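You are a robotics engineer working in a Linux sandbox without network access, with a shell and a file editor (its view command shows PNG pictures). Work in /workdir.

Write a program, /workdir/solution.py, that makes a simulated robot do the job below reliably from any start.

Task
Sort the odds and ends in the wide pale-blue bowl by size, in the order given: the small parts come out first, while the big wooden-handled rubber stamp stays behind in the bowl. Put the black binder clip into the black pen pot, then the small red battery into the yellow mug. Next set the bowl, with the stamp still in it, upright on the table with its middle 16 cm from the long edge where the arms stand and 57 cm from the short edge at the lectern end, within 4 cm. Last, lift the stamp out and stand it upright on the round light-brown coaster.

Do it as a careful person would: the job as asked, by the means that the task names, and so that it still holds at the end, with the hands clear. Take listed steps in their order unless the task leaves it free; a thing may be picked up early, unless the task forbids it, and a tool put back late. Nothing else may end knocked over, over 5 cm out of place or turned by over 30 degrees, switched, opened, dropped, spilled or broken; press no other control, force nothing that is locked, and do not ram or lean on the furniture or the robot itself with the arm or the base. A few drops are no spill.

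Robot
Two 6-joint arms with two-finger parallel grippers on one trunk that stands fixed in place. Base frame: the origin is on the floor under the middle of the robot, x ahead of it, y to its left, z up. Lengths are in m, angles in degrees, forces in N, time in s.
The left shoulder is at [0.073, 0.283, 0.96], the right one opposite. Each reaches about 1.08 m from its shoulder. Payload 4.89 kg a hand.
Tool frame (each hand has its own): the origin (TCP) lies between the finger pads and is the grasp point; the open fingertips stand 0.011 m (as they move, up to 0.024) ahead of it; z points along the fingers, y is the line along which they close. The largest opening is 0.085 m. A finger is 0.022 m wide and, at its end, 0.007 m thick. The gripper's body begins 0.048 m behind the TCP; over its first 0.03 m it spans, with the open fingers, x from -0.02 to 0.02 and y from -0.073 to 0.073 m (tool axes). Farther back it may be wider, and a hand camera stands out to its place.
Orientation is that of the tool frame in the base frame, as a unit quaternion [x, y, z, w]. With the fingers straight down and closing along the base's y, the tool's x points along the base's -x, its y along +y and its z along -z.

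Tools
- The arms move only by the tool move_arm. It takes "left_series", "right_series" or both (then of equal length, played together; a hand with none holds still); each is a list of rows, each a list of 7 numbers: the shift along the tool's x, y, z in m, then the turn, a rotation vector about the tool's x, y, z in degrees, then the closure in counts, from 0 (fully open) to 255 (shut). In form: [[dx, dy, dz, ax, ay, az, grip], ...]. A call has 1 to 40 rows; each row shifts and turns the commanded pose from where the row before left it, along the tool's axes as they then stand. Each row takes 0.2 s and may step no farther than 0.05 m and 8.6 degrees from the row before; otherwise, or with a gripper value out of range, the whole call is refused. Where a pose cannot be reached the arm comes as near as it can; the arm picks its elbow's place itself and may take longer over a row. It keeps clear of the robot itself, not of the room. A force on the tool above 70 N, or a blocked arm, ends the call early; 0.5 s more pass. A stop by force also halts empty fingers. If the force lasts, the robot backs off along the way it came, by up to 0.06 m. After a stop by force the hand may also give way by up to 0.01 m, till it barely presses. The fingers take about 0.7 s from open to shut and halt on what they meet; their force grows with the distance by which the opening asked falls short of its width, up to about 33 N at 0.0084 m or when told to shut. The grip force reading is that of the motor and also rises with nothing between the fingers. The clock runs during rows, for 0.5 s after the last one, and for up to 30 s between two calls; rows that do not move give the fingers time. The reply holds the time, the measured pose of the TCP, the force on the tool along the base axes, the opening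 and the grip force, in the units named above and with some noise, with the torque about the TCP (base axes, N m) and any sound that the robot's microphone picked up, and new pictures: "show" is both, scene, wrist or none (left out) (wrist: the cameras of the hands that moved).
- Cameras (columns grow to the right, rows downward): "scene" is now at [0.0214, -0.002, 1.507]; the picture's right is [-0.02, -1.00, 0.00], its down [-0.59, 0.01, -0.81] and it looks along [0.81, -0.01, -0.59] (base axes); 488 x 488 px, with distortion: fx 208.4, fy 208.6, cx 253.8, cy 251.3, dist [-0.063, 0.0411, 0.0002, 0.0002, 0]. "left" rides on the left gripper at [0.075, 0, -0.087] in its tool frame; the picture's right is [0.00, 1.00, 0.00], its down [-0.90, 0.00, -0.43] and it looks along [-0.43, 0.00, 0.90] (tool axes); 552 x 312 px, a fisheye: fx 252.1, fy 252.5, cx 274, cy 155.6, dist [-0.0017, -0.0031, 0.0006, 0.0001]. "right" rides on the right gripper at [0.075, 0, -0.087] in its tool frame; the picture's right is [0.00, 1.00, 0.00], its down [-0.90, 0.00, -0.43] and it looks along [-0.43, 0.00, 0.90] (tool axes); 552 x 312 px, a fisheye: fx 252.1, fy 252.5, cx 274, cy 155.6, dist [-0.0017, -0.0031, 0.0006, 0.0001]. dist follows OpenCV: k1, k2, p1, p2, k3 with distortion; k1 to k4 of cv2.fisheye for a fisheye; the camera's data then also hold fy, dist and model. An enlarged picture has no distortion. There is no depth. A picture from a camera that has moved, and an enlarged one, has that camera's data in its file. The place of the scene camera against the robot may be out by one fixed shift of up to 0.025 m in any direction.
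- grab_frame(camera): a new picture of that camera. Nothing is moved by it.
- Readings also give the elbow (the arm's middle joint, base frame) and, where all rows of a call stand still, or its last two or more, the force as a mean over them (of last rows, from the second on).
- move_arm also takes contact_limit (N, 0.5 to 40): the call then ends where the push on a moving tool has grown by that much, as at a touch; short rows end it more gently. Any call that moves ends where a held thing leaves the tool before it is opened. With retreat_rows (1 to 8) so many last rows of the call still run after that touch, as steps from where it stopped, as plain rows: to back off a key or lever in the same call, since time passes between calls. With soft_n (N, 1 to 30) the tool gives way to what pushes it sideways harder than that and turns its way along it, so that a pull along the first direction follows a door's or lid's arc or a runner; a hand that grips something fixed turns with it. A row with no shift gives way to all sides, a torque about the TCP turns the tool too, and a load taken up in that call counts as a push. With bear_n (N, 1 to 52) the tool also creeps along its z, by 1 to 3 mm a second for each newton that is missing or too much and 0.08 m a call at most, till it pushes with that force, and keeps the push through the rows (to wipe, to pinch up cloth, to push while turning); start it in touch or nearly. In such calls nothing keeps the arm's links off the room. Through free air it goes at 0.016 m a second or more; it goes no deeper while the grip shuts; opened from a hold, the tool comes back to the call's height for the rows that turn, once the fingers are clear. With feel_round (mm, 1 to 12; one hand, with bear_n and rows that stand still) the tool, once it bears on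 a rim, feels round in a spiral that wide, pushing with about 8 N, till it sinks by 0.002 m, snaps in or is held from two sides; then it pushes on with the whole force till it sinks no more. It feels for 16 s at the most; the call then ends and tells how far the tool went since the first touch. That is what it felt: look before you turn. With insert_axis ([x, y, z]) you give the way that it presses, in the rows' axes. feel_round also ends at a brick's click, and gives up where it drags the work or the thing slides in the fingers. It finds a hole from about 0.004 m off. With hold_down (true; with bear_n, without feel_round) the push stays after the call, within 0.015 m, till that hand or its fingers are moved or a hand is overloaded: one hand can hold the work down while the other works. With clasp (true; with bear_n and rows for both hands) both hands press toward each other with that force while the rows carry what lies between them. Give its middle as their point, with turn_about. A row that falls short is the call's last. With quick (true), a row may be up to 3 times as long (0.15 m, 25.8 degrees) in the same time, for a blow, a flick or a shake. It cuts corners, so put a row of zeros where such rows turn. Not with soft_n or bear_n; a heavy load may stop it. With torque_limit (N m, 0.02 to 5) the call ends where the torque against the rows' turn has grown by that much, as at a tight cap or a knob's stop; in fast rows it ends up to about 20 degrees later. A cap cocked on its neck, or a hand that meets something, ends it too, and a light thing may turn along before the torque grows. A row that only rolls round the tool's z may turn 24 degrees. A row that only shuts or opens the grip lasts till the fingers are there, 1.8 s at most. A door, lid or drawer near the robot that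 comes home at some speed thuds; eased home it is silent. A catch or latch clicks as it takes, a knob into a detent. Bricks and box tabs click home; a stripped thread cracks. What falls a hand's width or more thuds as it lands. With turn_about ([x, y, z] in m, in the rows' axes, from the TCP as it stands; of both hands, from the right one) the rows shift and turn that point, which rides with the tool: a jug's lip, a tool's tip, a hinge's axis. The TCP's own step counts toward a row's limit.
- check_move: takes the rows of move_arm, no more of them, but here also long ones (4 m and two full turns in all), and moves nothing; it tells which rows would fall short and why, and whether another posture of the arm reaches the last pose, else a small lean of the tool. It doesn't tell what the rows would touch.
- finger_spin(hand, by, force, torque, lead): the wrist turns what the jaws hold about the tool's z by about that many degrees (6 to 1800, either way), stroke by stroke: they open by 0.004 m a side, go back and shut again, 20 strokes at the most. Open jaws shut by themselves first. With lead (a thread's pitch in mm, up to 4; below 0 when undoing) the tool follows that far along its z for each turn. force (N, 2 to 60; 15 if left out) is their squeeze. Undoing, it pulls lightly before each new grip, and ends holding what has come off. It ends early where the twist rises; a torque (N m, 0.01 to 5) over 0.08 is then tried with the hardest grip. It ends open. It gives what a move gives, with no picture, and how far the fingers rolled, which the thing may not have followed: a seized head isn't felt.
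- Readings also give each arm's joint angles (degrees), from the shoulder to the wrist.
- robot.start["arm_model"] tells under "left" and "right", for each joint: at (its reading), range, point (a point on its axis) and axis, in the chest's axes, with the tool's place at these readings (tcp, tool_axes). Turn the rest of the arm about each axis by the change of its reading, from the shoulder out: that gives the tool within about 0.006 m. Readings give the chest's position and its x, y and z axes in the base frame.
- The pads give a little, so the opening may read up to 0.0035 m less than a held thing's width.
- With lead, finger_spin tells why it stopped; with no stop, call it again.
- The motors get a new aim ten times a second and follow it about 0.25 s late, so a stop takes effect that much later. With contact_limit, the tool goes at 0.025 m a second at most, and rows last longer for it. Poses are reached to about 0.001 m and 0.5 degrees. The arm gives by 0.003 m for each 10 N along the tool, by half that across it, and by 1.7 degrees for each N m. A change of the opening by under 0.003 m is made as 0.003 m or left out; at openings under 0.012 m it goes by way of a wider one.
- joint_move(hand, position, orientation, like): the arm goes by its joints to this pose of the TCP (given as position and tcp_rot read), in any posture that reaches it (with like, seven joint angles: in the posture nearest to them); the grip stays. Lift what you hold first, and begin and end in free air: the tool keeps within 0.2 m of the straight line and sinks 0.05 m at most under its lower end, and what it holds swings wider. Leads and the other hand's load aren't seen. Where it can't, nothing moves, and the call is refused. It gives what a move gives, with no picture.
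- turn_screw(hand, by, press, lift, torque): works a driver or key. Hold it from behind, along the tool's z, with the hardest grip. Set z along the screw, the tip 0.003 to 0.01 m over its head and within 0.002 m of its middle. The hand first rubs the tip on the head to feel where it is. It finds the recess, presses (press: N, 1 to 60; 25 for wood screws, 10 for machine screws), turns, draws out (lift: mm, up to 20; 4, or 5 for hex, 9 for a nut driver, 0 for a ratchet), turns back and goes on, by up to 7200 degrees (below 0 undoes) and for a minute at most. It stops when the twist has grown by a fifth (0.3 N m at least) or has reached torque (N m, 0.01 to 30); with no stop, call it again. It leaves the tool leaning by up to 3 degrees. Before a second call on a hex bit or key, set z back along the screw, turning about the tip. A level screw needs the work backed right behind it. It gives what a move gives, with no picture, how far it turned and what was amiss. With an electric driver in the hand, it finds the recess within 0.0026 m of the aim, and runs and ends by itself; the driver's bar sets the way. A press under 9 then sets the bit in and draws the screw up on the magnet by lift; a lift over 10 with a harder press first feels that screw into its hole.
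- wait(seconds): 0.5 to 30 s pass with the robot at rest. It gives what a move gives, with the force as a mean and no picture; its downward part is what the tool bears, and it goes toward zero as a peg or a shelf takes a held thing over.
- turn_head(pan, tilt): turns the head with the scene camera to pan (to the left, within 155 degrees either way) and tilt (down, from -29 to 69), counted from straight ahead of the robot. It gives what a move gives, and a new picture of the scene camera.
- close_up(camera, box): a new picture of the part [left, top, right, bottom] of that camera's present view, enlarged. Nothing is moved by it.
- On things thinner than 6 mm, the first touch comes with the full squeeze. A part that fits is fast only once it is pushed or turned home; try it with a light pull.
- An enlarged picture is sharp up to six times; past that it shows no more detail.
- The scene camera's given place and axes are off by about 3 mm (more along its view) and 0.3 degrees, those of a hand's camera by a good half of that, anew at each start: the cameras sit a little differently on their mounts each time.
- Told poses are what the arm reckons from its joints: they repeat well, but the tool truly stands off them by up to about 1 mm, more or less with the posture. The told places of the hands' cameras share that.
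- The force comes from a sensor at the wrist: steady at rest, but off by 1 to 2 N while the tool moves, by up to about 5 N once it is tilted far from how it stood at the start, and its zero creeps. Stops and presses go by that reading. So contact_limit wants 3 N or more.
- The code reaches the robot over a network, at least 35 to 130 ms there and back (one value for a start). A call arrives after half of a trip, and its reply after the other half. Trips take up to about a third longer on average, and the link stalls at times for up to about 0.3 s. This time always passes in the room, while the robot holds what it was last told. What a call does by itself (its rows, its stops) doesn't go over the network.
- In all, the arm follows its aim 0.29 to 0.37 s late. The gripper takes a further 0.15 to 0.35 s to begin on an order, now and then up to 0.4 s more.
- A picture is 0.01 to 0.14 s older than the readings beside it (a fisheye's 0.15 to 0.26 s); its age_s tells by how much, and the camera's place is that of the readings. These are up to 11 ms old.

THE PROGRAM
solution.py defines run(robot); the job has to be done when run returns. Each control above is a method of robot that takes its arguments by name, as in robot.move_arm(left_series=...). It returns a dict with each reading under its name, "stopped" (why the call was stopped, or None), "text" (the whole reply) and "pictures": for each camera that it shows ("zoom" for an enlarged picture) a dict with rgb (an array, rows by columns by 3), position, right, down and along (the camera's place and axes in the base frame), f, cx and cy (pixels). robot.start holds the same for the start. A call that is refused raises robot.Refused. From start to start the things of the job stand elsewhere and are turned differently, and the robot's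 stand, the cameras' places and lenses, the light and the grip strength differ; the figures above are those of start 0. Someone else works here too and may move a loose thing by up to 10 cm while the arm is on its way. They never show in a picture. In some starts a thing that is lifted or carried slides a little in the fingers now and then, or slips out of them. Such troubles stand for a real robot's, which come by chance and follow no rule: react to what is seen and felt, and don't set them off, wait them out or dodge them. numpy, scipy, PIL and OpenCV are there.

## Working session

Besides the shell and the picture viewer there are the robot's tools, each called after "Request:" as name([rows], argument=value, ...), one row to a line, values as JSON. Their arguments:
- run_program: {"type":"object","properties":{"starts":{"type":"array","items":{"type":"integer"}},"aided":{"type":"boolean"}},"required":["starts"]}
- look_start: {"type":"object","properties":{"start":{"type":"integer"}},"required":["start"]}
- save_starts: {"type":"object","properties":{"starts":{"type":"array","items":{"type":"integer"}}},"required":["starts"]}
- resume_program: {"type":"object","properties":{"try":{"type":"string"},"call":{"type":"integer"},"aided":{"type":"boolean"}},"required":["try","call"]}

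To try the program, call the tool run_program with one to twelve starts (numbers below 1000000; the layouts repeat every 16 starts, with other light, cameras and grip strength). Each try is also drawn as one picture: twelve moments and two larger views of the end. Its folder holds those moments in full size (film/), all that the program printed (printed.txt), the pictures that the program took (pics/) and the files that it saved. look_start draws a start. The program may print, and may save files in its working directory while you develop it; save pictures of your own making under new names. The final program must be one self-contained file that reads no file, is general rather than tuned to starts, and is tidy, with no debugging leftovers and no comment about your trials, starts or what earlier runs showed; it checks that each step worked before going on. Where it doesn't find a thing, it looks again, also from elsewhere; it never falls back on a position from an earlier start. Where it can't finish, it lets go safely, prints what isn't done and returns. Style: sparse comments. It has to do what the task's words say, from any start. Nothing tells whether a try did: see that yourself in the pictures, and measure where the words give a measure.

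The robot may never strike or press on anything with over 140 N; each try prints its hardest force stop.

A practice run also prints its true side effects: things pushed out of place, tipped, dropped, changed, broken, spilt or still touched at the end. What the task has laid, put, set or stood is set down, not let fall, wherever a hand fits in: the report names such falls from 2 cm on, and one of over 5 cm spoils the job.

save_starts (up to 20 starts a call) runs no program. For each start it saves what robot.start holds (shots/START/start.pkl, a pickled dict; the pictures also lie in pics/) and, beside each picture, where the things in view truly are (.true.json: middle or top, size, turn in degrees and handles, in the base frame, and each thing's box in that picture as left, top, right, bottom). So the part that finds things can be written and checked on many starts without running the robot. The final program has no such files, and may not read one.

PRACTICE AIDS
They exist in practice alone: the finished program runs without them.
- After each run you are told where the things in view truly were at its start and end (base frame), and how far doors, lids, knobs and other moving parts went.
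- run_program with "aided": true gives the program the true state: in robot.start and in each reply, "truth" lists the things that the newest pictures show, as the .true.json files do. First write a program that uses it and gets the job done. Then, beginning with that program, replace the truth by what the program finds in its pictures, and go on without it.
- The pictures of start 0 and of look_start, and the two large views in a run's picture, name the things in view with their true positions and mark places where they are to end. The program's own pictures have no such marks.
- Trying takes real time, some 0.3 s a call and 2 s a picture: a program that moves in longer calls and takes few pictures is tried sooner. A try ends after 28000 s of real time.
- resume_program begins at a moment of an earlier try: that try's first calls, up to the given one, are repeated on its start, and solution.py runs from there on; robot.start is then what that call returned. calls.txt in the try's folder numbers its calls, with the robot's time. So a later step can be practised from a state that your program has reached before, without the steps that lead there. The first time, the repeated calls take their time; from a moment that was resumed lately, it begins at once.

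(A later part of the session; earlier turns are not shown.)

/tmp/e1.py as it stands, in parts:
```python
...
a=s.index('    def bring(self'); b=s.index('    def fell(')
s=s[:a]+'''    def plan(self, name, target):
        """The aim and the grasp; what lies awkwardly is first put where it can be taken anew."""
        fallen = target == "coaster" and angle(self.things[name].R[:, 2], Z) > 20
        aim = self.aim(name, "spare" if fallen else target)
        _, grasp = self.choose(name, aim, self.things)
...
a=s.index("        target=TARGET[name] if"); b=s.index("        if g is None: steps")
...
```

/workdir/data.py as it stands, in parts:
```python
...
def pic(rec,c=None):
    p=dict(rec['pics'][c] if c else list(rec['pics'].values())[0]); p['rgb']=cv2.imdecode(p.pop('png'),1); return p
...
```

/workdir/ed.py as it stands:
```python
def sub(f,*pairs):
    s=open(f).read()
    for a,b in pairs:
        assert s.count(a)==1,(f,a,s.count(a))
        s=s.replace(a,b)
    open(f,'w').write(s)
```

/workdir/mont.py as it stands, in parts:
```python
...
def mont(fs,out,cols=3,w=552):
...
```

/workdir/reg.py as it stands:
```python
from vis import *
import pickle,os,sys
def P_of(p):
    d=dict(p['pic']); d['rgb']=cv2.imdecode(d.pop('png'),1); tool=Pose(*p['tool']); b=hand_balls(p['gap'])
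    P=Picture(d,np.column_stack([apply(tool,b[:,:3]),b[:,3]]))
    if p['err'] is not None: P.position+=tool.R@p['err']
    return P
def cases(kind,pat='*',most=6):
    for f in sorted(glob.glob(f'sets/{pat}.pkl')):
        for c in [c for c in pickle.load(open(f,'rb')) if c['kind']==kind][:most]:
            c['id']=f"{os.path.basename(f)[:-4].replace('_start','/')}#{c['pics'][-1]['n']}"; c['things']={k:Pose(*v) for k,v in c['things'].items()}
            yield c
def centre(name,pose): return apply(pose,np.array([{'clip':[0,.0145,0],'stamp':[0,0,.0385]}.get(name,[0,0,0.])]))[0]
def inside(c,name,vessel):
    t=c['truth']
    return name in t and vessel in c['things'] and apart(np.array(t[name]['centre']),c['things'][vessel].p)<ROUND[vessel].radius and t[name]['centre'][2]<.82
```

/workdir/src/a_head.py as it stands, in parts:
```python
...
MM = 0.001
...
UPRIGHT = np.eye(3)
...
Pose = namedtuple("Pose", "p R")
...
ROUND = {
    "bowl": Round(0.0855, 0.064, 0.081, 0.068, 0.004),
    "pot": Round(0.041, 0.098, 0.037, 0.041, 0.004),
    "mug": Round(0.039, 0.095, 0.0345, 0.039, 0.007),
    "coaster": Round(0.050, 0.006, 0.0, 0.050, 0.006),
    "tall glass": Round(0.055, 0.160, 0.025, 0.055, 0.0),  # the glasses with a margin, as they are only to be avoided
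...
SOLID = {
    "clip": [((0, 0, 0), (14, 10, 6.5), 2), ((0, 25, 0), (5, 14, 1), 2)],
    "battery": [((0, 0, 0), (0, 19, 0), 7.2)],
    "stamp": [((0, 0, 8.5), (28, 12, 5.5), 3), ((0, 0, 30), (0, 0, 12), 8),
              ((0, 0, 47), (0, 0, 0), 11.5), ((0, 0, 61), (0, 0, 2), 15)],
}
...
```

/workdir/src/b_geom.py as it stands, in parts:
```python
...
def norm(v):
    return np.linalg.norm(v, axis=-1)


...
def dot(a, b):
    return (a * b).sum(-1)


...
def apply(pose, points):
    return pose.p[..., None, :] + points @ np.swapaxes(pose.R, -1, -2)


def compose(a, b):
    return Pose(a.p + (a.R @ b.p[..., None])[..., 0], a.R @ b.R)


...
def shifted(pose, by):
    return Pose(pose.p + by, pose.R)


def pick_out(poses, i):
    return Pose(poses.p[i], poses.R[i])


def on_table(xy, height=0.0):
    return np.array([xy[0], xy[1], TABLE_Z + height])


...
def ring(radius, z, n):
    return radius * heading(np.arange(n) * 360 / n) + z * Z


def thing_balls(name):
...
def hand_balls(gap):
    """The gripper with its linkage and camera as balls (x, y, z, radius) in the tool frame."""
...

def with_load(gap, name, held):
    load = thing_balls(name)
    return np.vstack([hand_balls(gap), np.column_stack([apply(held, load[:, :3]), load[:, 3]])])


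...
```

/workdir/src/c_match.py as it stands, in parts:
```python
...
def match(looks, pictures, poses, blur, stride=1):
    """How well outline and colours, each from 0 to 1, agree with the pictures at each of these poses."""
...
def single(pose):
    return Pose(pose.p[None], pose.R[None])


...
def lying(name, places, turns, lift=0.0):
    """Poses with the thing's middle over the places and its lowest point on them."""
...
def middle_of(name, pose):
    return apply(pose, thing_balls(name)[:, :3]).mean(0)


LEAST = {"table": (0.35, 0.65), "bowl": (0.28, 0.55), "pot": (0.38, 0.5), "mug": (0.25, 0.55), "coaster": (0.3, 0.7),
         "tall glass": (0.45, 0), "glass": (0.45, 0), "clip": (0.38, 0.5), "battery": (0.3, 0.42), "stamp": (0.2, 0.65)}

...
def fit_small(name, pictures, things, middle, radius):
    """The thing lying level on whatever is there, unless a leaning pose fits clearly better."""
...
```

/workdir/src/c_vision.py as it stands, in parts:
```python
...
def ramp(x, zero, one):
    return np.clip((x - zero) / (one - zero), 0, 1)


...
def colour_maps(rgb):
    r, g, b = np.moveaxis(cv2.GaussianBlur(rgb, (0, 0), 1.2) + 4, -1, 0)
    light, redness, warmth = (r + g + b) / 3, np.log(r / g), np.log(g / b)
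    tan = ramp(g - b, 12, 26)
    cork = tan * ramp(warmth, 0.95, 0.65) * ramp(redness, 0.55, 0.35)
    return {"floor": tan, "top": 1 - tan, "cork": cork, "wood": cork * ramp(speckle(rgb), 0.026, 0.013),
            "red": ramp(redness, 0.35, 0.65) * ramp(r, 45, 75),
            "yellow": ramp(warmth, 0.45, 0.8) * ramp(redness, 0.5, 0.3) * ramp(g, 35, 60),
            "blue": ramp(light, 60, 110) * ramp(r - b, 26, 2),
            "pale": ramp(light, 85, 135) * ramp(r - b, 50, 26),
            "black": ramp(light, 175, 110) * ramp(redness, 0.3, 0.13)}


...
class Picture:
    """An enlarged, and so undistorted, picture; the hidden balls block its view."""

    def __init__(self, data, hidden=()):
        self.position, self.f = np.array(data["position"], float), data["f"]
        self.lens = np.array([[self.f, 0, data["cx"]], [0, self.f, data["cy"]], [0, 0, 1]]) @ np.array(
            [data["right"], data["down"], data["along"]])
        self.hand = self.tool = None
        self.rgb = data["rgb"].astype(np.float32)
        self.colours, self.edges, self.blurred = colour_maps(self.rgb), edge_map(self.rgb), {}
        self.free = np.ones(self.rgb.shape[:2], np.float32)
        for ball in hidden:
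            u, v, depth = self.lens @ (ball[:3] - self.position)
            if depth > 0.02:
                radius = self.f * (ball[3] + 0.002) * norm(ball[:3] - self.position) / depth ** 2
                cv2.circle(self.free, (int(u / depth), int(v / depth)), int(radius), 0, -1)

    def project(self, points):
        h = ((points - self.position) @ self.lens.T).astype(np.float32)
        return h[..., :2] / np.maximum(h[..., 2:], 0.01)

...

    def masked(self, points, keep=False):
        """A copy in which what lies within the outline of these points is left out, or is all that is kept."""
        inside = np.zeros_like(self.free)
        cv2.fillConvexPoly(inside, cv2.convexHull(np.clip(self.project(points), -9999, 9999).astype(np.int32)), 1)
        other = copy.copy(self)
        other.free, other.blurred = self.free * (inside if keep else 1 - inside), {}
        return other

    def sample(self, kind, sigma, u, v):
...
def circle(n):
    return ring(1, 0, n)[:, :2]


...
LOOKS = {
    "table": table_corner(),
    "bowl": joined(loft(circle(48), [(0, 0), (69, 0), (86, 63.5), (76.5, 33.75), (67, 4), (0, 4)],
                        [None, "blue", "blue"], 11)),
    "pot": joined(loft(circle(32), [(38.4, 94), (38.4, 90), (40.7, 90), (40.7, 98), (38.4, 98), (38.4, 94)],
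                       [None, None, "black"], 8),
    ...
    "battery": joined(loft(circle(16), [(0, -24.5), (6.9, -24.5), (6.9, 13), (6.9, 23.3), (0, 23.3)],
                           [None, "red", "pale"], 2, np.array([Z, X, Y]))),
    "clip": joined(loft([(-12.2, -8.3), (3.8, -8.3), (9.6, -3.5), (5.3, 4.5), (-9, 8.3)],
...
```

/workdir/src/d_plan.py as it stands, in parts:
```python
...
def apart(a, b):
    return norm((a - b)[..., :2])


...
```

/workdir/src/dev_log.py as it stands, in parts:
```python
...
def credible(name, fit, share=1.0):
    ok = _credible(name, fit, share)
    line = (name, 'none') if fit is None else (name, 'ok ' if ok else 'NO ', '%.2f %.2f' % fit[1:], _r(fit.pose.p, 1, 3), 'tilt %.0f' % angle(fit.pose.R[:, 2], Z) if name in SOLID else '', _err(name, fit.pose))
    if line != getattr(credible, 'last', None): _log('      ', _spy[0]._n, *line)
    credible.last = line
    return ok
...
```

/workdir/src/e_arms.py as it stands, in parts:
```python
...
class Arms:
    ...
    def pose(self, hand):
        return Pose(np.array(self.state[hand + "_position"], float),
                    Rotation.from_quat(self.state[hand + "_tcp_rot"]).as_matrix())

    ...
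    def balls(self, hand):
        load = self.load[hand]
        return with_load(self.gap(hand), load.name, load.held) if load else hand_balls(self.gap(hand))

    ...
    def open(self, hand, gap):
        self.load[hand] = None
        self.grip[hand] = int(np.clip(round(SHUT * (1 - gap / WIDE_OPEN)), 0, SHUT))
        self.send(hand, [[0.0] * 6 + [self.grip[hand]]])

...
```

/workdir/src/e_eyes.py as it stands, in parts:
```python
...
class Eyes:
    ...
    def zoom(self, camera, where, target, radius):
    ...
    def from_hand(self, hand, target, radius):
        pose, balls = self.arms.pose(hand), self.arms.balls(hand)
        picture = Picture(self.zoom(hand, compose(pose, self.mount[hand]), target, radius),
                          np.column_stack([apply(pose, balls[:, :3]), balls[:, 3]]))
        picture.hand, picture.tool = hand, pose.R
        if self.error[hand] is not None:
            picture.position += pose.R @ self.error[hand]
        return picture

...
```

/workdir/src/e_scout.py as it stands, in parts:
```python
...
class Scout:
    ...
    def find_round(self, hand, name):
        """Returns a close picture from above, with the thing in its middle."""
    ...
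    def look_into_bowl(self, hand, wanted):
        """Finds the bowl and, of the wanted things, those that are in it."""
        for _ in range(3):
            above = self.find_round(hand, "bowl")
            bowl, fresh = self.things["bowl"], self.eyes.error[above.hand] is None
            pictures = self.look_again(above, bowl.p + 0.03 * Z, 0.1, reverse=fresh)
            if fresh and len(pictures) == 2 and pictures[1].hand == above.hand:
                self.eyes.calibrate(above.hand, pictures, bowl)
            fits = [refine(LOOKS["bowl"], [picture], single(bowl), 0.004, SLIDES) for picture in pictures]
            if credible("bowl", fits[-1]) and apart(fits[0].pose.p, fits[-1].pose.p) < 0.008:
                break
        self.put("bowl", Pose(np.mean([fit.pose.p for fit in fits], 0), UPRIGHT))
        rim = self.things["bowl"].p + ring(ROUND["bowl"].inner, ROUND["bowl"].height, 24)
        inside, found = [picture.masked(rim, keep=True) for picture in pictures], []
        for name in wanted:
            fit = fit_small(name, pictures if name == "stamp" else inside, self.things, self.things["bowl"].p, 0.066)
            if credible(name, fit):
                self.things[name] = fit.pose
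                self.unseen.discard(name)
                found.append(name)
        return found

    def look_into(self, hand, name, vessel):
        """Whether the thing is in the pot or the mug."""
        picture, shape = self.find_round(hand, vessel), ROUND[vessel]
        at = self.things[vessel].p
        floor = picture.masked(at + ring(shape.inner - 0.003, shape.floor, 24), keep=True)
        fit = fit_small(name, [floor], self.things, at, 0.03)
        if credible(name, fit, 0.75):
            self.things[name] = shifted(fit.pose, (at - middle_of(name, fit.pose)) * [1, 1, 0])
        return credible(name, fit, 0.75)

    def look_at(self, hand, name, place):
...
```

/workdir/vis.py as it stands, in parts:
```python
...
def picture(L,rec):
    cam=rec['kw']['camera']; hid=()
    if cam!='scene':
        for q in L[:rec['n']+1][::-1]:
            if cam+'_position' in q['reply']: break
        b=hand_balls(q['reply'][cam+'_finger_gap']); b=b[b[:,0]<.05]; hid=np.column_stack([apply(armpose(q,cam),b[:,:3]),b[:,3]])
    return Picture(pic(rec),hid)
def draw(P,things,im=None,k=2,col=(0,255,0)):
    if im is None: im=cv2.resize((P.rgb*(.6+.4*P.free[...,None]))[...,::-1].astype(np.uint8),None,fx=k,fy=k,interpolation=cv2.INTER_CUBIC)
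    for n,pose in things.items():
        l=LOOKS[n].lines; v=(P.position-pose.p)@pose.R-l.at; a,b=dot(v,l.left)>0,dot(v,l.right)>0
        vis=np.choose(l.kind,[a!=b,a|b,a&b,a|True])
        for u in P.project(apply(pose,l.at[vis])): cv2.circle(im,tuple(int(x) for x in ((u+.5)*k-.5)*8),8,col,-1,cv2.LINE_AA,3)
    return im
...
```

```bash
cd /workdir && cat > t18.py <<'E'
from reg import *
import t18mod
part=int(sys.argv[1]); allc=list(cases('bowl',most=5))
for c in allc[part::2]:
    Ps=[P_of(p) for p in c['pics']]; things={k:v for k,v in c['things'].items() if k not in SOLID}
    t0=time.process_time(); fits=t18mod.fits(globals(),Ps,things)
    s=c['id'].ljust(12)
    for name in SOLID:
        f=fits[name]; there=inside(c,name,'bowl'); err=1e3*norm(centre(name,f.pose)-c['truth'][name]['centre']) if name in c['truth'] else -1
        ok=credible(name,f); flag='MISS' if there and not ok else 'FALSE' if ok and not there else 'OFF' if ok and err>3.5 else ''
        s+=f" | {name[:4]} {'in ' if there else 'out'} {f.outline:.2f} {f.colour:.2f} {err if there else 0:5.1f} {flag:5}"
    print(s,'%.1f'%(time.process_time()-t0),flush=True)
E
cat > t18mod.py <<'E'
def fits(G,pictures,things):
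    globals().update({k:v for k,v in G.items() if k!='fits'})
    bowl=things['bowl'].p; rim=bowl+ring(ROUND['bowl'].inner,ROUND['bowl'].height,24)
    out={'stamp':fit_small('stamp',pictures,things,bowl,.066)}
    inside=[p.masked(rim,keep=True) for p in pictures]
    if credible('stamp',out['stamp']): inside=[p.behind(placed(out['stamp'].pose,thing_balls('stamp'))) for p in inside]
    for n in('clip','battery'): out[n]=fit_small(n,inside,things,bowl,.066)
    return out
E
PYTHONPATH=. python - <<'E'
from ed import sub
sub('src/c_vision.py',
('''    """An enlarged, and so undistorted, picture; the hidden balls block its view."""

    def __init__(self, data, hidden=()):''','''    """An enlarged, and so undistorted, picture."""

    def __init__(self, data):'''),
('''        self.free = np.ones(self.rgb.shape[:2], np.float32)
        for ball in hidden:
            u, v, depth = self.lens @ (ball[:3] - self.position)
            if depth > 0.02:
                radius = self.f * (ball[3] + 0.002) * norm(ball[:3] - self.position) / depth ** 2
                cv2.circle(self.free, (int(u / depth), int(v / depth)), int(radius), 0, -1)
''','''        self.free = np.ones(self.rgb.shape[:2], np.float32)
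'''),
('''    def masked(self, points, keep=False):
        """A copy in which what lies within the outline of these points is left out, or is all that is kept."""
        inside = np.zeros_like(self.free)
        cv2.fillConvexPoly(inside, cv2.convexHull(np.clip(self.project(points), -9999, 9999).astype(np.int32)), 1)
        other = copy.copy(self)
        other.free, other.blurred = self.free * (inside if keep else 1 - inside), {}
        return other
''','''    def limited(self, free):
        other = copy.copy(self)
        other.free, other.blurred = self.free * free, {}
        return other

    def masked(self, points, keep=False):
        """A copy in which what lies within the outline of these points is left out, or is all that is kept."""
        inside = np.zeros_like(self.free)
        cv2.fillConvexPoly(inside, cv2.convexHull(np.clip(self.project(points), -9999, 9999).astype(np.int32)), 1)
        return self.limited(inside if keep else 1 - inside)

    def behind(self, balls, margin=0.0):
        """A copy in which what these balls hide is left out."""
        free = np.ones_like(self.free)
        for ball in balls:
            u, v, depth = self.lens @ (ball[:3] - self.position)
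            if depth > 0.02:
                radius = self.f * (ball[3] + margin) * norm(ball[:3] - self.position) / depth ** 2
                cv2.circle(free, (int(u / depth), int(v / depth)), int(radius), 0, -1)
        return self.limited(free)
'''))
sub('src/b_geom.py',
('''def with_load(gap, name, held):
    load = thing_balls(name)
    return np.vstack([hand_balls(gap), np.column_stack([apply(held, load[:, :3]), load[:, 3]])])
''','''def placed(pose, balls):
    return np.column_stack([apply(pose, balls[:, :3]), balls[:, 3]])


def with_load(gap, name, held):
    return np.vstack([hand_balls(gap), placed(held, thing_balls(name))])
'''))
sub('src/e_eyes.py',
('''        pose, balls = self.arms.pose(hand), self.arms.balls(hand)
        picture = Picture(self.zoom(hand, compose(pose, self.mount[hand]), target, radius),
                          np.column_stack([apply(pose, balls[:, :3]), balls[:, 3]]))
''','''        pose = self.arms.pose(hand)
        picture = Picture(self.zoom(hand, compose(pose, self.mount[hand]), target, radius))
        picture = picture.behind(placed(pose, self.arms.balls(hand)), 0.002)
'''))
sub('vis.py',("return Picture(pic(rec),hid)","return Picture(pic(rec)).behind(hid,.002)"))
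sub('reg.py',("P=Picture(d,np.column_stack([apply(tool,b[:,:3]),b[:,3]]))","P=Picture(d).behind(placed(tool,b),.002)"))
E
export OMP_NUM_THREADS=1 OPENBLAS_NUM_THREADS=1; python t18.py 0 > /tmp/a.txt & python t18.py 1 > /tmp/b.txt; wait; sort /tmp/a.txt /tmp/b.txt
```

```text
011/0#19     | clip in  0.57 0.86   2.0       | batt in  0.65 0.73   1.0       | stam in  0.44 0.87   1.8       2.7
011/0#41     | clip out 0.23 0.98   0.0       | batt in  0.65 0.67   0.9       | stam in  0.42 0.88   0.7       2.6
011/0#64     | clip out 0.27 0.94   0.0       | batt out 0.32 0.42   0.0       | stam in  0.43 0.93   1.3       2.4
011/0#79     | clip out 0.30 0.93   0.0       | batt out 0.32 0.46   0.0 FALSE | stam in  0.44 0.92   1.1       2.4
011/0#85     | clip out 0.23 0.92   0.0       | batt out 0.27 0.43   0.0       | stam in  0.41 0.94   2.0       2.5
011/11#18    | clip in  0.44 0.99   2.0       | batt in  0.50 0.73   1.4       | stam in  0.34 0.95   1.7       2.4
011/11#39    | clip out 0.09 0.89   0.0       | batt in  0.50 0.66   0.7       | stam in  0.39 0.92   0.8       2.4
011/11#60    | clip out 0.27 0.96   0.0       | batt out 0.30 0.33   0.0       | stam in  0.39 0.86   1.0       2.4
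011/11#75    | clip out 0.18 0.98   0.0       | batt out 0.25 0.46   0.0       | stam in  0.44 0.93   1.3       2.3
011/11#81    | clip out 0.16 0.98   0.0       | batt out 0.20 0.45   0.0       | stam in  0.39 0.96   1.0       2.4
011/4#19     | clip in  0.48 0.99   2.3       | batt in  0.50 0.69   2.2       | stam in  0.36 0.91   3.3       2.4
011/4#40     | clip out 0.05 0.89   0.0       | batt in  0.45 0.66   6.0 OFF   | stam in  0.38 0.73   2.6       2.4
011/4#62     | clip out 0.27 0.96   0.0       | batt out 0.32 0.36   0.0       | stam in  0.40 0.89   2.2       2.4
011/4#77     | clip out 0.26 0.99   0.0       | batt out 0.23 0.46   0.0       | stam in  0.47 0.95   2.3       2.4
011/4#83     | clip out 0.18 0.99   0.0       | batt out 0.29 0.37   0.0       | stam in  0.41 0.95   1.3       2.5
012/17#20    | clip in  0.49 0.96   2.3       | batt in  0.59 0.72   3.4       | stam in  0.31 0.87   2.7       2.4
012/17#42    | clip out 0.23 0.91   0.0       | batt in  0.56 0.66   3.5 OFF   | stam in  0.43 0.88   2.1       2.4
012/17#65    | clip out 0.28 0.98   0.0       | batt out 0.25 0.44   0.0       | stam in  0.43 0.88   2.2       2.4
012/17#80    | clip out 0.31 0.99   0.0       | batt out 0.34 0.43   0.0 FALSE | stam in  0.41 0.93   0.8       2.2
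012/17#88    | clip out 0.20 0.98   0.0       | batt out 0.34 0.41   0.0       | stam in  0.40 0.94   2.1       2.5
012/18#19    | clip in  0.49 0.91   2.1       | batt in  0.55 0.69   2.0       | stam in  0.35 0.91   3.7 OFF   2.2
012/18#41    | clip out 0.09 0.77   0.0       | batt in  0.51 0.63   1.5       | stam in  0.40 0.85   2.3       2.3
012/18#63    | clip out 0.35 0.96   0.0       | batt out 0.27 0.46   0.0       | stam in  0.43 0.95   1.6       2.3
012/18#78    | clip out 0.20 0.98   0.0       | batt out 0.28 0.36   0.0       | stam in  0.38 0.91   2.8       2.3
012/18#84    | clip out 0.27 0.99   0.0       | batt out 0.27 0.36   0.0       | stam in  0.43 0.98   1.7       2.4
012/19#18    | clip in  0.50 0.96   2.0       | batt in  0.53 0.70   1.5       | stam in  0.37 0.83   1.6       2.4
012/19#38    | clip out 0.25 0.91   0.0       | batt in  0.60 0.66   1.9       | stam in  0.46 0.86   0.7       2.4
012/19#62    | clip out 0.24 0.94   0.0       | batt out 0.33 0.46   0.0 FALSE | stam in  0.46 0.85   1.2       2.5
012/19#77    | clip out 0.32 0.98   0.0       | batt out 0.27 0.45   0.0       | stam in  0.45 0.95   0.8       2.5
012/19#83    | clip out 0.19 0.98   0.0       | batt out 0.27 0.40   0.0       | stam in  0.42 0.87   2.0       2.8
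012/21#18    | clip in  0.54 0.95   2.2       | batt in  0.54 0.72   2.0       | stam in  0.42 0.95   2.7       2.5
012/21#39    | clip out 0.25 0.99   0.0       | batt in  0.58 0.70   1.4       | stam in  0.46 0.94   1.9       2.7
012/21#63    | clip out 0.24 0.94   0.0       | batt out 0.33 0.28   0.0       | stam in  0.48 0.82   2.3       2.5
012/21#78    | clip out 0.17 0.99   0.0       | batt out 0.22 0.46   0.0       | stam in  0.38 0.94   1.7       2.6
012/21#84    | clip out 0.22 0.98   0.0       | batt out 0.24 0.46   0.0       | stam in  0.40 0.95   2.0       2.5
012/22#17    | clip in  0.56 0.97   1.4       | batt in  0.60 0.75   1.3       | stam in  0.40 0.92   1.1       2.5
012/22#40    | clip out 0.07 0.93   0.0       | batt in  0.45 0.61   2.2       | stam in  0.34 0.85   2.7       2.6
012/22#53    | clip out 0.13 0.94   0.0       | batt in  0.50 0.66   2.7       | stam in  0.41 0.92   0.9       2.7
012/22#74    | clip out 0.29 0.98   0.0       | batt out 0.30 0.40   0.0       | stam in  0.45 0.85   1.7       2.6
012/22#89    | clip out 0.18 1.00   0.0       | batt out 0.17 0.46   0.0       | stam in  0.39 0.92   1.3       2.6
012/23#17    | clip in  0.54 0.99   2.3       | batt in  0.59 0.78   1.4       | stam in  0.39 0.94   0.9       2.5
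012/23#25    | clip in  0.59 0.95   1.2       | batt in  0.61 0.75   0.8       | stam in  0.42 0.94   0.5       2.7
012/23#62    | clip out 0.22 0.95   0.0       | batt in  0.62 0.75   0.7       | stam in  0.40 0.95   0.6       2.7
012/23#75    | clip out 0.33 0.99   0.0       | batt in  0.62 0.87   0.7       | stam in  0.44 0.91   1.0       2.6
012/23#98    | clip out 0.42 0.99   0.0 FALSE | batt out 0.20 0.46   0.0       | stam in  0.46 0.79   0.9       2.5
012/24#19    | clip in  0.62 0.99   1.9       | batt in  0.61 0.67   2.6       | stam in  0.36 0.85   1.1       2.6
012/24#43    | clip out 0.13 0.94   0.0       | batt in  0.41 0.67   1.5       | stam in  0.41 0.89   1.0       2.6
012/24#65    | clip out 0.41 0.91   0.0 FALSE | batt out 0.29 0.37   0.0       | stam in  0.39 0.83   0.9       2.7
012/24#80    | clip out 0.31 0.98   0.0       | batt out 0.32 0.46   0.0 FALSE | stam in  0.42 0.94   2.1       2.6
012/24#88    | clip out 0.16 0.96   0.0       | batt out 0.22 0.45   0.0       | stam in  0.36 0.95   1.6       2.7
012/25#19    | clip in  0.43 0.99   1.0       | batt in  0.48 0.62   2.5       | stam in  0.30 0.84   2.1       2.7
012/25#41    | clip out 0.12 0.91   0.0       | batt in  0.47 0.66   2.1       | stam in  0.42 0.88   1.4       2.7
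012/25#62    | clip out 0.25 0.97   0.0       | batt out 0.18 0.46   0.0       | stam in  0.45 0.80   1.3       2.7
012/25#77    | clip out 0.23 0.99   0.0       | batt out 0.31 0.39   0.0       | stam in  0.45 0.90   2.3       2.6
012/25#83    | clip out 0.18 0.98   0.0       | batt out 0.30 0.46   0.0 FALSE | stam in  0.39 0.95   1.7       2.7
012/26#17    | clip in  0.53 0.99   5.7 OFF   | batt in  0.54 0.74   2.9       | stam in  0.39 0.94   3.1       2.8
012/26#39    | clip out 0.27 0.79   0.0       | batt in  0.60 0.72   4.9 OFF   | stam in  0.43 0.94   2.3       2.8
012/26#60    | clip out 0.28 0.94   0.0       | batt out 0.32 0.43   0.0 FALSE | stam in  0.41 0.94   2.6       2.7
012/26#76    | clip out 0.34 0.94   0.0       | batt out 0.41 0.46   0.0 FALSE | stam in  0.48 0.91   2.8       2.8
012/26#82    | clip out 0.30 0.96   0.0       | batt out 0.37 0.40   0.0       | stam in  0.43 0.85   2.7       2.8
012/28#20    | clip in  0.59 0.97   2.9       | batt in  0.56 0.75   0.3       | stam in  0.37 0.92   0.8       2.8
012/28#42    | clip out 0.24 0.95   0.0       | batt in  0.54 0.70   2.1       | stam in  0.44 0.94   1.6       2.7
012/28#64    | clip out 0.23 0.98   0.0       | batt out 0.20 0.46   0.0       | stam in  0.45 0.76   1.3       2.8
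012/28#79    | clip out 0.32 1.00   0.0       | batt out 0.38 0.46   0.0 FALSE | stam in  0.45 0.93   0.9       2.8
012/28#85    | clip out 0.26 0.97   0.0       | batt out 0.27 0.41   0.0       | stam in  0.41 0.76   1.0       2.9
012/29#18    | clip in  0.48 0.95   2.1       | batt in  0.56 0.73   2.4       | stam in  0.35 0.93   1.8       2.8
012/29#40    | clip out 0.21 0.88   0.0       | batt in  0.50 0.64   2.7       | stam in  0.35 0.92   3.5       2.6
012/29#53    | clip out 0.21 0.98   0.0       | batt in  0.58 0.71   2.2       | stam in  0.40 0.97   1.3       2.9
012/29#75    | clip out 0.30 0.93   0.0       | batt out 0.27 0.46   0.0       | stam in  0.41 0.95   2.2       2.8
012/29#90    | clip out 0.13 0.99   0.0       | batt out 0.30 0.46   0.0 FALSE | stam in  0.40 0.95   2.3       2.8
012/30#20    | clip in  0.48 0.93   0.9       | batt in  0.54 0.73   5.1 OFF   | stam in  0.35 0.90   1.0       2.6
012/30#42    | clip out 0.15 0.88   0.0       | batt in  0.52 0.70   2.2       | stam in  0.42 0.94   2.1       2.6
012/30#64    | clip out 0.25 0.91   0.0       | batt out 0.35 0.40   0.0       | stam in  0.43 0.91   1.6       2.5
012/30#79    | clip out 0.16 0.99   0.0       | batt out 0.27 0.43   0.0       | stam in  0.39 0.94   2.5       2.6
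012/30#85    | clip out 0.16 0.97   0.0       | batt out 0.26 0.46   0.0       | stam in  0.41 0.95   1.2       2.6
013/22#18    | clip in  0.60 0.96   1.7       | batt in  0.61 0.74   1.3       | stam in  0.39 0.92   1.3       2.5
013/22#39    | clip out 0.08 0.92   0.0       | batt in  0.43 0.61   2.4       | stam in  0.32 0.86   3.1       2.4
013/22#61    | clip out 0.22 0.97   0.0       | batt out 0.25 0.41   0.0       | stam in  0.45 0.83   1.6       2.5
013/22#76    | clip out 0.21 0.99   0.0       | batt out 0.27 0.41   0.0       | stam in  0.39 0.92   0.8       2.3
013/22#82    | clip out 0.26 1.00   0.0       | batt out 0.26 0.37   0.0       | stam in  0.41 0.93   0.7       2.5
013/23#17    | clip in  0.57 0.96   2.3       | batt in  0.64 0.78   1.7       | stam in  0.37 0.93   1.3       2.4
013/23#27    | clip in  0.61 0.96   1.9       | batt in  0.60 0.75   1.3       | stam in  0.38 0.95   1.3       2.5
013/23#50    | clip in  0.59 0.97   0.6       | batt out 0.29 0.46   0.0       | stam in  0.46 0.76   0.5       2.4
013/23#65    | clip in  0.53 0.98   1.0       | batt out 0.29 0.46   0.0       | stam in  0.44 0.91   0.7       2.4
013/23#71    | clip in  0.53 0.96   1.7       | batt out 0.28 0.46   0.0       | stam in  0.43 0.96   1.6       2.5
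013/29#18    | clip in  0.46 0.98   2.5       | batt in  0.49 0.73   2.4       | stam in  0.34 0.95   2.0       2.6
013/29#39    | clip out 0.23 0.89   0.0       | batt in  0.50 0.64   2.9       | stam in  0.35 0.92   4.0 OFF   2.4
013/29#62    | clip out 0.26 0.96   0.0       | batt out 0.33 0.35   0.0       | stam in  0.38 0.95   2.7       2.5
013/29#77    | clip out 0.28 0.99   0.0       | batt out 0.32 0.37   0.0       | stam in  0.38 0.95   1.8       2.4
013/29#84    | clip out 0.33 0.98   0.0       | batt out 0.27 0.45   0.0       | stam in  0.42 0.93   1.8       2.5
013/4#18     | clip in  0.49 0.99   2.4       | batt in  0.49 0.68   2.2       | stam in  0.35 0.91   3.4       2.6
013/4#41     | clip out 0.35 0.93   0.0       | batt in  0.49 0.65   6.9 OFF   | stam in  0.37 0.72   2.4       2.4
013/4#62     | clip out 0.35 0.99   0.0       | batt out 0.32 0.37   0.0       | stam in  0.41 0.89   2.6       2.4
013/4#77     | clip out 0.25 0.97   0.0       | batt out 0.31 0.46   0.0 FALSE | stam in  0.43 0.97   2.0       2.5
013/4#83     | clip out 0.15 0.99   0.0       | batt out 0.30 0.36   0.0       | stam in  0.42 0.94   1.5       2.7
```

```bash
cd /workdir && cat > t19.py <<'E'
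from reg import *
import t18mod
part=int(sys.argv[1]); allc=list(cases('bowl',most=4)); ims=[]
for c in allc[part::2]:
    Ps=[P_of(p) for p in c['pics']]; things={k:v for k,v in c['things'].items() if k not in SOLID}
    f=t18mod.fits(globals(),Ps,things)['clip']; there=inside(c,'clip','bowl')
    if f.outline<.27: continue
    pa=LOOKS['clip'].patches[0]; s=''
    for P in Ps:
        eye=(P.position-f.pose.p)@f.pose.R; vis=dot(eye-pa.at,pa.normal)>.05; u=P.project(apply(f.pose,pa.at[vis])).astype(int).clip(0,np.array(P.rgb.shape[1::-1])-1)
        rgb=P.rgb[u[:,1],u[:,0]]; w=P.project(things['bowl'].p+ring(.04,.004,40)).astype(int).clip(0,np.array(P.rgb.shape[1::-1])-1)
        s+=f" light {np.percentile(rgb.mean(1),[20,50,80]).round()} floor {np.percentile(P.rgb[w[:,1],w[:,0]].mean(1),70):.0f}"
    loc=placed(f.pose,thing_balls('clip')); r=apart(loc[:,:3],things['bowl'].p)+loc[:,3]-(.0635+(loc[:,2]-.75)*.0175/.064)
    print(there,c['id'].ljust(11),'%.2f %.2f'%f[1:],'wall %5.1f'%(r.max()*1e3),s,flush=True)
    if not there and f.outline>.3:
        for P in Ps:
            im=draw(P,{'clip':f.pose},k=1); u=P.project(f.pose.p).astype(int); ims.append(cv2.copyMakeBorder(im,300,300,300,300,0)[u[1]+180:u[1]+420,u[0]+180:u[0]+420].copy())
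if part==0: mont(ims,'v/m.png',6,240)
E
export OMP_NUM_THREADS=1 OPENBLAS_NUM_THREADS=1; python t19.py 0 > /tmp/a.txt & python t19.py 1 > /tmp/b.txt; wait; sort /tmp/a.txt /tmp/b.txt
```

```text
False 011/0#64    0.27 0.94 wall   1.5  light [ 63.  89. 137.] floor 251 light [ 97. 159. 175.] floor 245
False 011/0#79    0.30 0.93 wall   3.4  light [113. 117. 123.] floor 205 light [67. 86. 98.] floor 211
False 011/11#60   0.27 0.96 wall   1.1  light [ 55.  90. 136.] floor 233 light [ 92. 136. 146.] floor 237
False 012/17#65   0.28 0.98 wall   6.2  light [ 60.  73. 120.] floor 201 light [101. 137. 168.] floor 213
False 012/17#80   0.31 0.99 wall   6.9  light [ 53.  86. 133.] floor 188 light [ 53. 146. 188.] floor 193
False 012/18#63   0.35 0.96 wall   2.5  light [ 74.  86. 109.] floor 251 light [167. 181. 190.] floor 239
False 012/19#77   0.32 0.98 wall   5.9  light [61. 68. 90.] floor 236 light [ 63.  93. 168.] floor 214
False 012/22#74   0.29 0.98 wall   1.8  light [71. 80. 96.] floor 224 light [163. 170. 181.] floor 243
False 012/23#75   0.33 0.99 wall   3.6  light [ 76.  90. 106.] floor 224 light [142. 149. 159.] floor 219
False 012/24#65   0.41 0.91 wall   2.9  light [ 52.  78. 104.] floor 225 light [142. 155. 176.] floor 228
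False 012/24#80   0.31 0.98 wall   7.5  light [ 63.  96. 217.] floor 237 light [ 78. 182. 202.] floor 236
False 012/26#60   0.28 0.94 wall   4.8  light [ 78.  91. 213.] floor 253 light [102. 147. 200.] floor 243
False 012/26#76   0.34 0.94 wall  13.1  light [ 73.  96. 142.] floor 233 light [ 61.  73. 199.] floor 217
False 012/28#79   0.32 1.00 wall  13.4  light [ 47.  73. 105.] floor 204 light [ 63.  74. 187.] floor 215
False 012/29#75   0.30 0.93 wall   4.4  light [ 59.  76. 117.] floor 217 light [140. 156. 168.] floor 230
False 013/29#77   0.28 0.99 wall   9.8  light [48. 56. 78.] floor 243 light [128. 142. 168.] floor 206
False 013/4#41    0.35 0.93 wall  19.6  light [ 91. 108. 118.] floor 200 light [209. 212. 216.] floor 236
False 013/4#62    0.35 0.99 wall   3.8  light [ 66.  74. 100.] floor 240 light [177. 189. 199.] floor 247
True 011/0#19    0.57 0.86 wall  -1.8  light [39. 48. 67.] floor 219 light [12. 34. 65.] floor 205
True 011/11#18   0.44 0.99 wall  -2.1  light [47. 54. 61.] floor 191 light [24. 53. 63.] floor 189
True 011/4#19    0.48 0.99 wall  -2.2  light [58. 67. 92.] floor 218 light [40. 66. 80.] floor 220
True 012/17#20   0.49 0.96 wall  -1.5  light [39. 46. 58.] floor 180 light [15. 40. 58.] floor 179
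True 012/18#19   0.49 0.91 wall  -1.5  light [56. 68. 74.] floor 239 light [22. 45. 71.] floor 228
True 012/19#18   0.50 0.96 wall  -1.3  light [48. 59. 69.] floor 203 light [ 38.  75. 210.] floor 214
True 012/21#18   0.54 0.95 wall  -2.4  light [49. 54. 69.] floor 218 light [ 30.  58. 124.] floor 231
True 012/22#17   0.56 0.97 wall  -1.9  light [45. 62. 73.] floor 214 light [32. 53. 59.] floor 210
True 012/23#17   0.54 0.99 wall  -1.2  light [46. 60. 66.] floor 199 light [ 27.  56. 191.] floor 191
True 012/23#25   0.59 0.95 wall  -1.7  light [38. 52. 69.] floor 211 light [ 27.  50. 154.] floor 193
True 012/24#19   0.62 0.99 wall  -0.9  light [53. 61. 70.] floor 210 light [ 43.  56. 100.] floor 234
True 012/25#19   0.43 0.99 wall  -3.3  light [59. 70. 84.] floor 232 light [19. 56. 74.] floor 219
True 012/26#17   0.53 0.99 wall   1.0  light [54. 63. 75.] floor 197 light [41. 66. 72.] floor 219
True 012/28#20   0.59 0.97 wall  -4.1  light [52. 55. 70.] floor 200 light [28. 52. 65.] floor 190
True 012/29#18   0.48 0.95 wall  -2.4  light [48. 60. 65.] floor 198 light [29. 52. 53.] floor 220
True 012/30#20   0.48 0.93 wall  -1.8  light [50. 56. 68.] floor 222 light [25. 51. 88.] floor 215
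True 013/22#18   0.60 0.96 wall  -2.0  light [53. 69. 76.] floor 216 light [27. 54. 61.] floor 222
True 013/23#17   0.57 0.96 wall  -1.3  light [47. 56. 68.] floor 198 light [ 26.  57. 186.] floor 192
True 013/23#27   0.61 0.96 wall  -1.9  light [39. 51. 62.] floor 201 light [30. 51. 67.] floor 206
True 013/23#50   0.59 0.97 wall  -2.2  light [ 44.  60. 101.] floor 197 light [25. 30. 58.] floor 196
True 013/23#65   0.53 0.98 wall  -1.2  light [34. 43. 48.] floor 172 light [12. 45. 68.] floor 201
True 013/29#18   0.46 0.98 wall  -1.9  light [48. 62. 69.] floor 203 light [39. 63. 73.] floor 222
True 013/4#18    0.49 0.99 wall  -2.0  light [61. 68. 84.] floor 226 light [49. 66. 78.] floor 233
```

View /workdir/v/m.png

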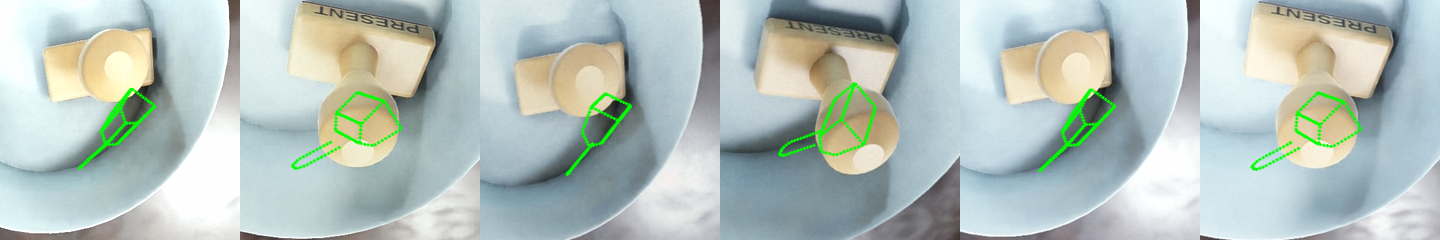

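```bash
cd /workdir && PYTHONPATH=. python - <<'E'
from ed import sub
sub('src/c_vision.py',
('''"black": ramp(light, 175, 110) * ramp(redness, 0.3, 0.13)}''','''"black": np.interp(light, (70, 105, 175), (1, 0.6, 0)).astype(np.float32) * ramp(redness, 0.3, 0.13)}'''),
('''[None, "red", "pale"], 2,''','''[None, "red"], 2,'''))
E
cat > t18.py <<'E'
from reg import *
import t18mod
part=int(sys.argv[1]); allc=list(cases('bowl',most=4))
for c in allc[part::2]:
    Ps=[P_of(p) for p in c['pics']]; things={k:v for k,v in c['things'].items() if k not in SOLID}
    fits=t18mod.fits(globals(),Ps,things)
    for name in SOLID:
        f=fits[name]; there=inside(c,name,'bowl'); err=1e3*norm(centre(name,f.pose)-c['truth'][name]['centre']) if name in c['truth'] else -1
        print(name,int(there),c['id'],'%.2f %.2f %.1f'%(f.outline,f.colour,err),flush=True)
E
cat > t18s.py <<'E'
import numpy as np
R=[l.split() for f in('/tmp/a.txt','/tmp/b.txt') for l in open(f)]
for n in('clip','battery','stamp'):
    for t in'10':
        A=np.array([[float(x) for x in r[3:]] for r in R if r[0]==n and r[1]==t])
        if not len(A): continue
        q=[0,10,50,90,100]; print(n,t,len(A),'outline',np.percentile(A[:,0],q).round(2),'colour',np.percentile(A[:,1],q).round(2),'sum',np.percentile(A[:,0]+A[:,1],q).round(2),'err',np.percentile(A[:,2],[50,90,100]).round(1) if t=='1' else '')
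E
export OMP_NUM_THREADS=1 OPENBLAS_NUM_THREADS=1; python t18.py 0 > /tmp/a.txt & python t18.py 1 > /tmp/b.txt; wait; python t18s.py; cat /tmp/a.txt /tmp/b.txt | grep 'clip 0' | sort -k4 | tail -5
```

```text
clip 1 23 outline [0.43 0.44 0.52 0.6  0.62] colour [0.85 0.89 0.94 0.96 0.98] sum [1.35 1.37 1.44 1.53 1.55] err [2.  2.4 3.6]
clip 0 53 outline [0.05 0.12 0.23 0.33 0.45] colour [0.62 0.68 0.81 0.92 0.97] sum [0.69 0.81 1.04 1.19 1.26] err 
battery 1 42 outline [0.41 0.45 0.54 0.62 0.65] colour [0.5  0.54 0.62 0.69 0.83] sum [0.93 1.01 1.17 1.3  1.45] err [2.  3.6 6.5]
battery 0 34 outline [0.34 0.39 0.46 0.52 0.56] colour [0. 0. 0. 0. 0.] sum [0.34 0.39 0.46 0.52 0.56] err 
stamp 1 76 outline [0.3  0.35 0.41 0.45 0.48] colour [0.72 0.83 0.92 0.95 0.97] sum [1.09 1.21 1.31 1.38 1.42] err [1.7 2.8 4. ]
clip 0 012/29#75 0.34 0.90 399.7
clip 0 012/28#79 0.34 0.92 268.1
clip 0 013/4#62 0.35 0.83 435.9
clip 0 011/4#62 0.36 0.68 432.9
clip 0 012/30#79 0.45 0.74 165.6
```

```bash
cd /workdir && PYTHONPATH=. python - <<'E'
from ed import sub
sub('src/c_match.py',('"clip": (0.38, 0.5), "battery": (0.3, 0.42)','"clip": (0.38, 0.55), "battery": (0.3, 0.3)'))
sub('src/e_scout.py',
('''        for name in wanted:
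            fit = fit_small(name, pictures if name == "stamp" else inside, self.things, self.things["bowl"].p, 0.066)
            if credible(name, fit):
                self.things[name] = fit.pose
                self.unseen.discard(name)
                found.append(name)
        return found
''','''        for name in sorted(wanted, reverse=True):
            fit = fit_small(name, pictures if name == "stamp" else inside, self.things, self.things["bowl"].p, 0.066)
            if credible(name, fit):
                self.things[name] = fit.pose
                self.unseen.discard(name)
                found.append(name)
                if name == "stamp":
                    inside = [picture.behind(placed(fit.pose, thing_balls(name))) for picture in inside]
        return found
'''),
('''        """Whether the thing is in the pot or the mug."""
        picture, shape = self.find_round(hand, vessel), ROUND[vessel]
        at = self.things[vessel].p
        floor = picture.masked(at + ring(shape.inner - 0.003, shape.floor, 24), keep=True)
        fit = fit_small(name, [floor], self.things, at, 0.03)
        if credible(name, fit, 0.75):
            self.things[name] = shifted(fit.pose, (at - middle_of(name, fit.pose)) * [1, 1, 0])
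        return credible(name, fit, 0.75)
''','''        """Whether the thing is in the pot or the mug: it shows as sharp edges on the plain floor, or by its red."""
        picture, shape = self.find_round(hand, vessel), ROUND[vessel]
        at = self.things[vessel].p
        mouth = picture.masked(at + ring(shape.inner - 0.003, shape.height, 24), keep=True)
        floor = mouth.masked(at + ring(shape.inner - 0.007, shape.floor, 24), keep=True)
        pixel = norm(at - picture.position) / picture.f / MM
        edges, red = floor.free[norm(picture.edges) > 0.85].sum() * pixel, (mouth.free * picture.colours["red"]).sum()
        there = red * pixel ** 2 > 25 or edges > 100 if name == "battery" else edges > 100
        if there:
            self.things[name] = pick_out(lying(name, on_table(at, shape.floor)[None], UPRIGHT[None]), 0)
        return there
'''))
E
cat > t20.py <<'E'
from reg import *
for kind in ('pot','mug'):
  R=[]
  for c in cases(kind,most=3):
    P=P_of(c['pics'][0]); at=c['things'][kind].p; shape=ROUND[kind]
    f=match(LOOKS[kind],[P],single(c['things'][kind]),.0005)
    mouth=P.masked(at+ring(shape.inner-.003,shape.height,24),keep=True); mm=norm(at-P.position)/P.f*1e3
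    R.append((f.colour[0],(mouth.free*P.colours['red']).sum()*mm*mm))
  R=np.array(R); print(kind,np.sort(R[:,0]*100).round(),np.sort(R[:,1]).round())
for c in cases('open',most=3):
    Ps=[P_of(p) for p in c['pics']]; t=c['truth'].get(c['name']); 
    if c['name']!='clip': continue
    f=fit_small('clip',Ps,c['things'],np.array(t['centre']),.05); print(c['id'],f[1:],1e3*(centre('clip',f.pose)-t['centre']))
for run in sorted(glob.glob('runs/01[123]*')):
    L=load(run); r=[r for r in L[1:] if r['call']=='close_up' and r['kw']['camera']=='scene'][:3]; pot=next(q['things']['pot'] for q in L if 'pot' in q['things'])
    print('%.2f'%max(match(LOOKS['pot'],[picture(L,q)],single(Pose(*pot)),.001).colour[0] for q in r),end=' ')
E
python t20.py
```

```text
pot [43. 44. 45. 49. 49. 53. 57. 59. 59. 60. 61. 64. 67. 67. 67. 68. 73. 73. 74. 74. 76. 77. 78. 78. 79. 79. 80. 81. 81. 82. 83. 84. 86. 86. 86. 86. 87. 87. 88.
 90. 91. 92. 94.] [0. 0. 0. 0. 0. 0. 0. 0. 0. 0. 0. 0. 0. 0. 0. 0. 0. 0. 0. 0. 0. 0. 0. 0. 0. 0. 0. 0. 0. 0. 0. 0. 0. 0. 0. 0. 0. 0. 1. 4. 6. 8. 8.]
mug [84. 85. 88. 95. 95. 95. 95. 96. 96. 96. 96. 96. 96. 97. 97. 97. 97. 97. 97. 97. 97. 97. 97. 97. 97. 97. 97. 97. 97. 97. 97. 97. 98. 98. 98. 98. 98. 98. 98.] [  0.   0.   0.   0.   0.   0.   0.   0.   0.   0.   0.   0.   0.   0.   0.   0.   0.   0.   0.   0. 288. 309. 353. 387. 400. 401. 421. 422. 429. 432. 442.
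 452. 464. 466. 477. 482. 489. 500. 503.]
012/23#42 (np.float64(0.6500946613348997), np.float64(0.8528757492864345)) [-0.2  2.3  3. ]
0.96 0.98 0.99 0.98 0.99 0.93 0.98 0.98 0.97 0.99 0.96 0.92 0.98 0.96 0.95 0.98 0.97 0.96 0.99 
```

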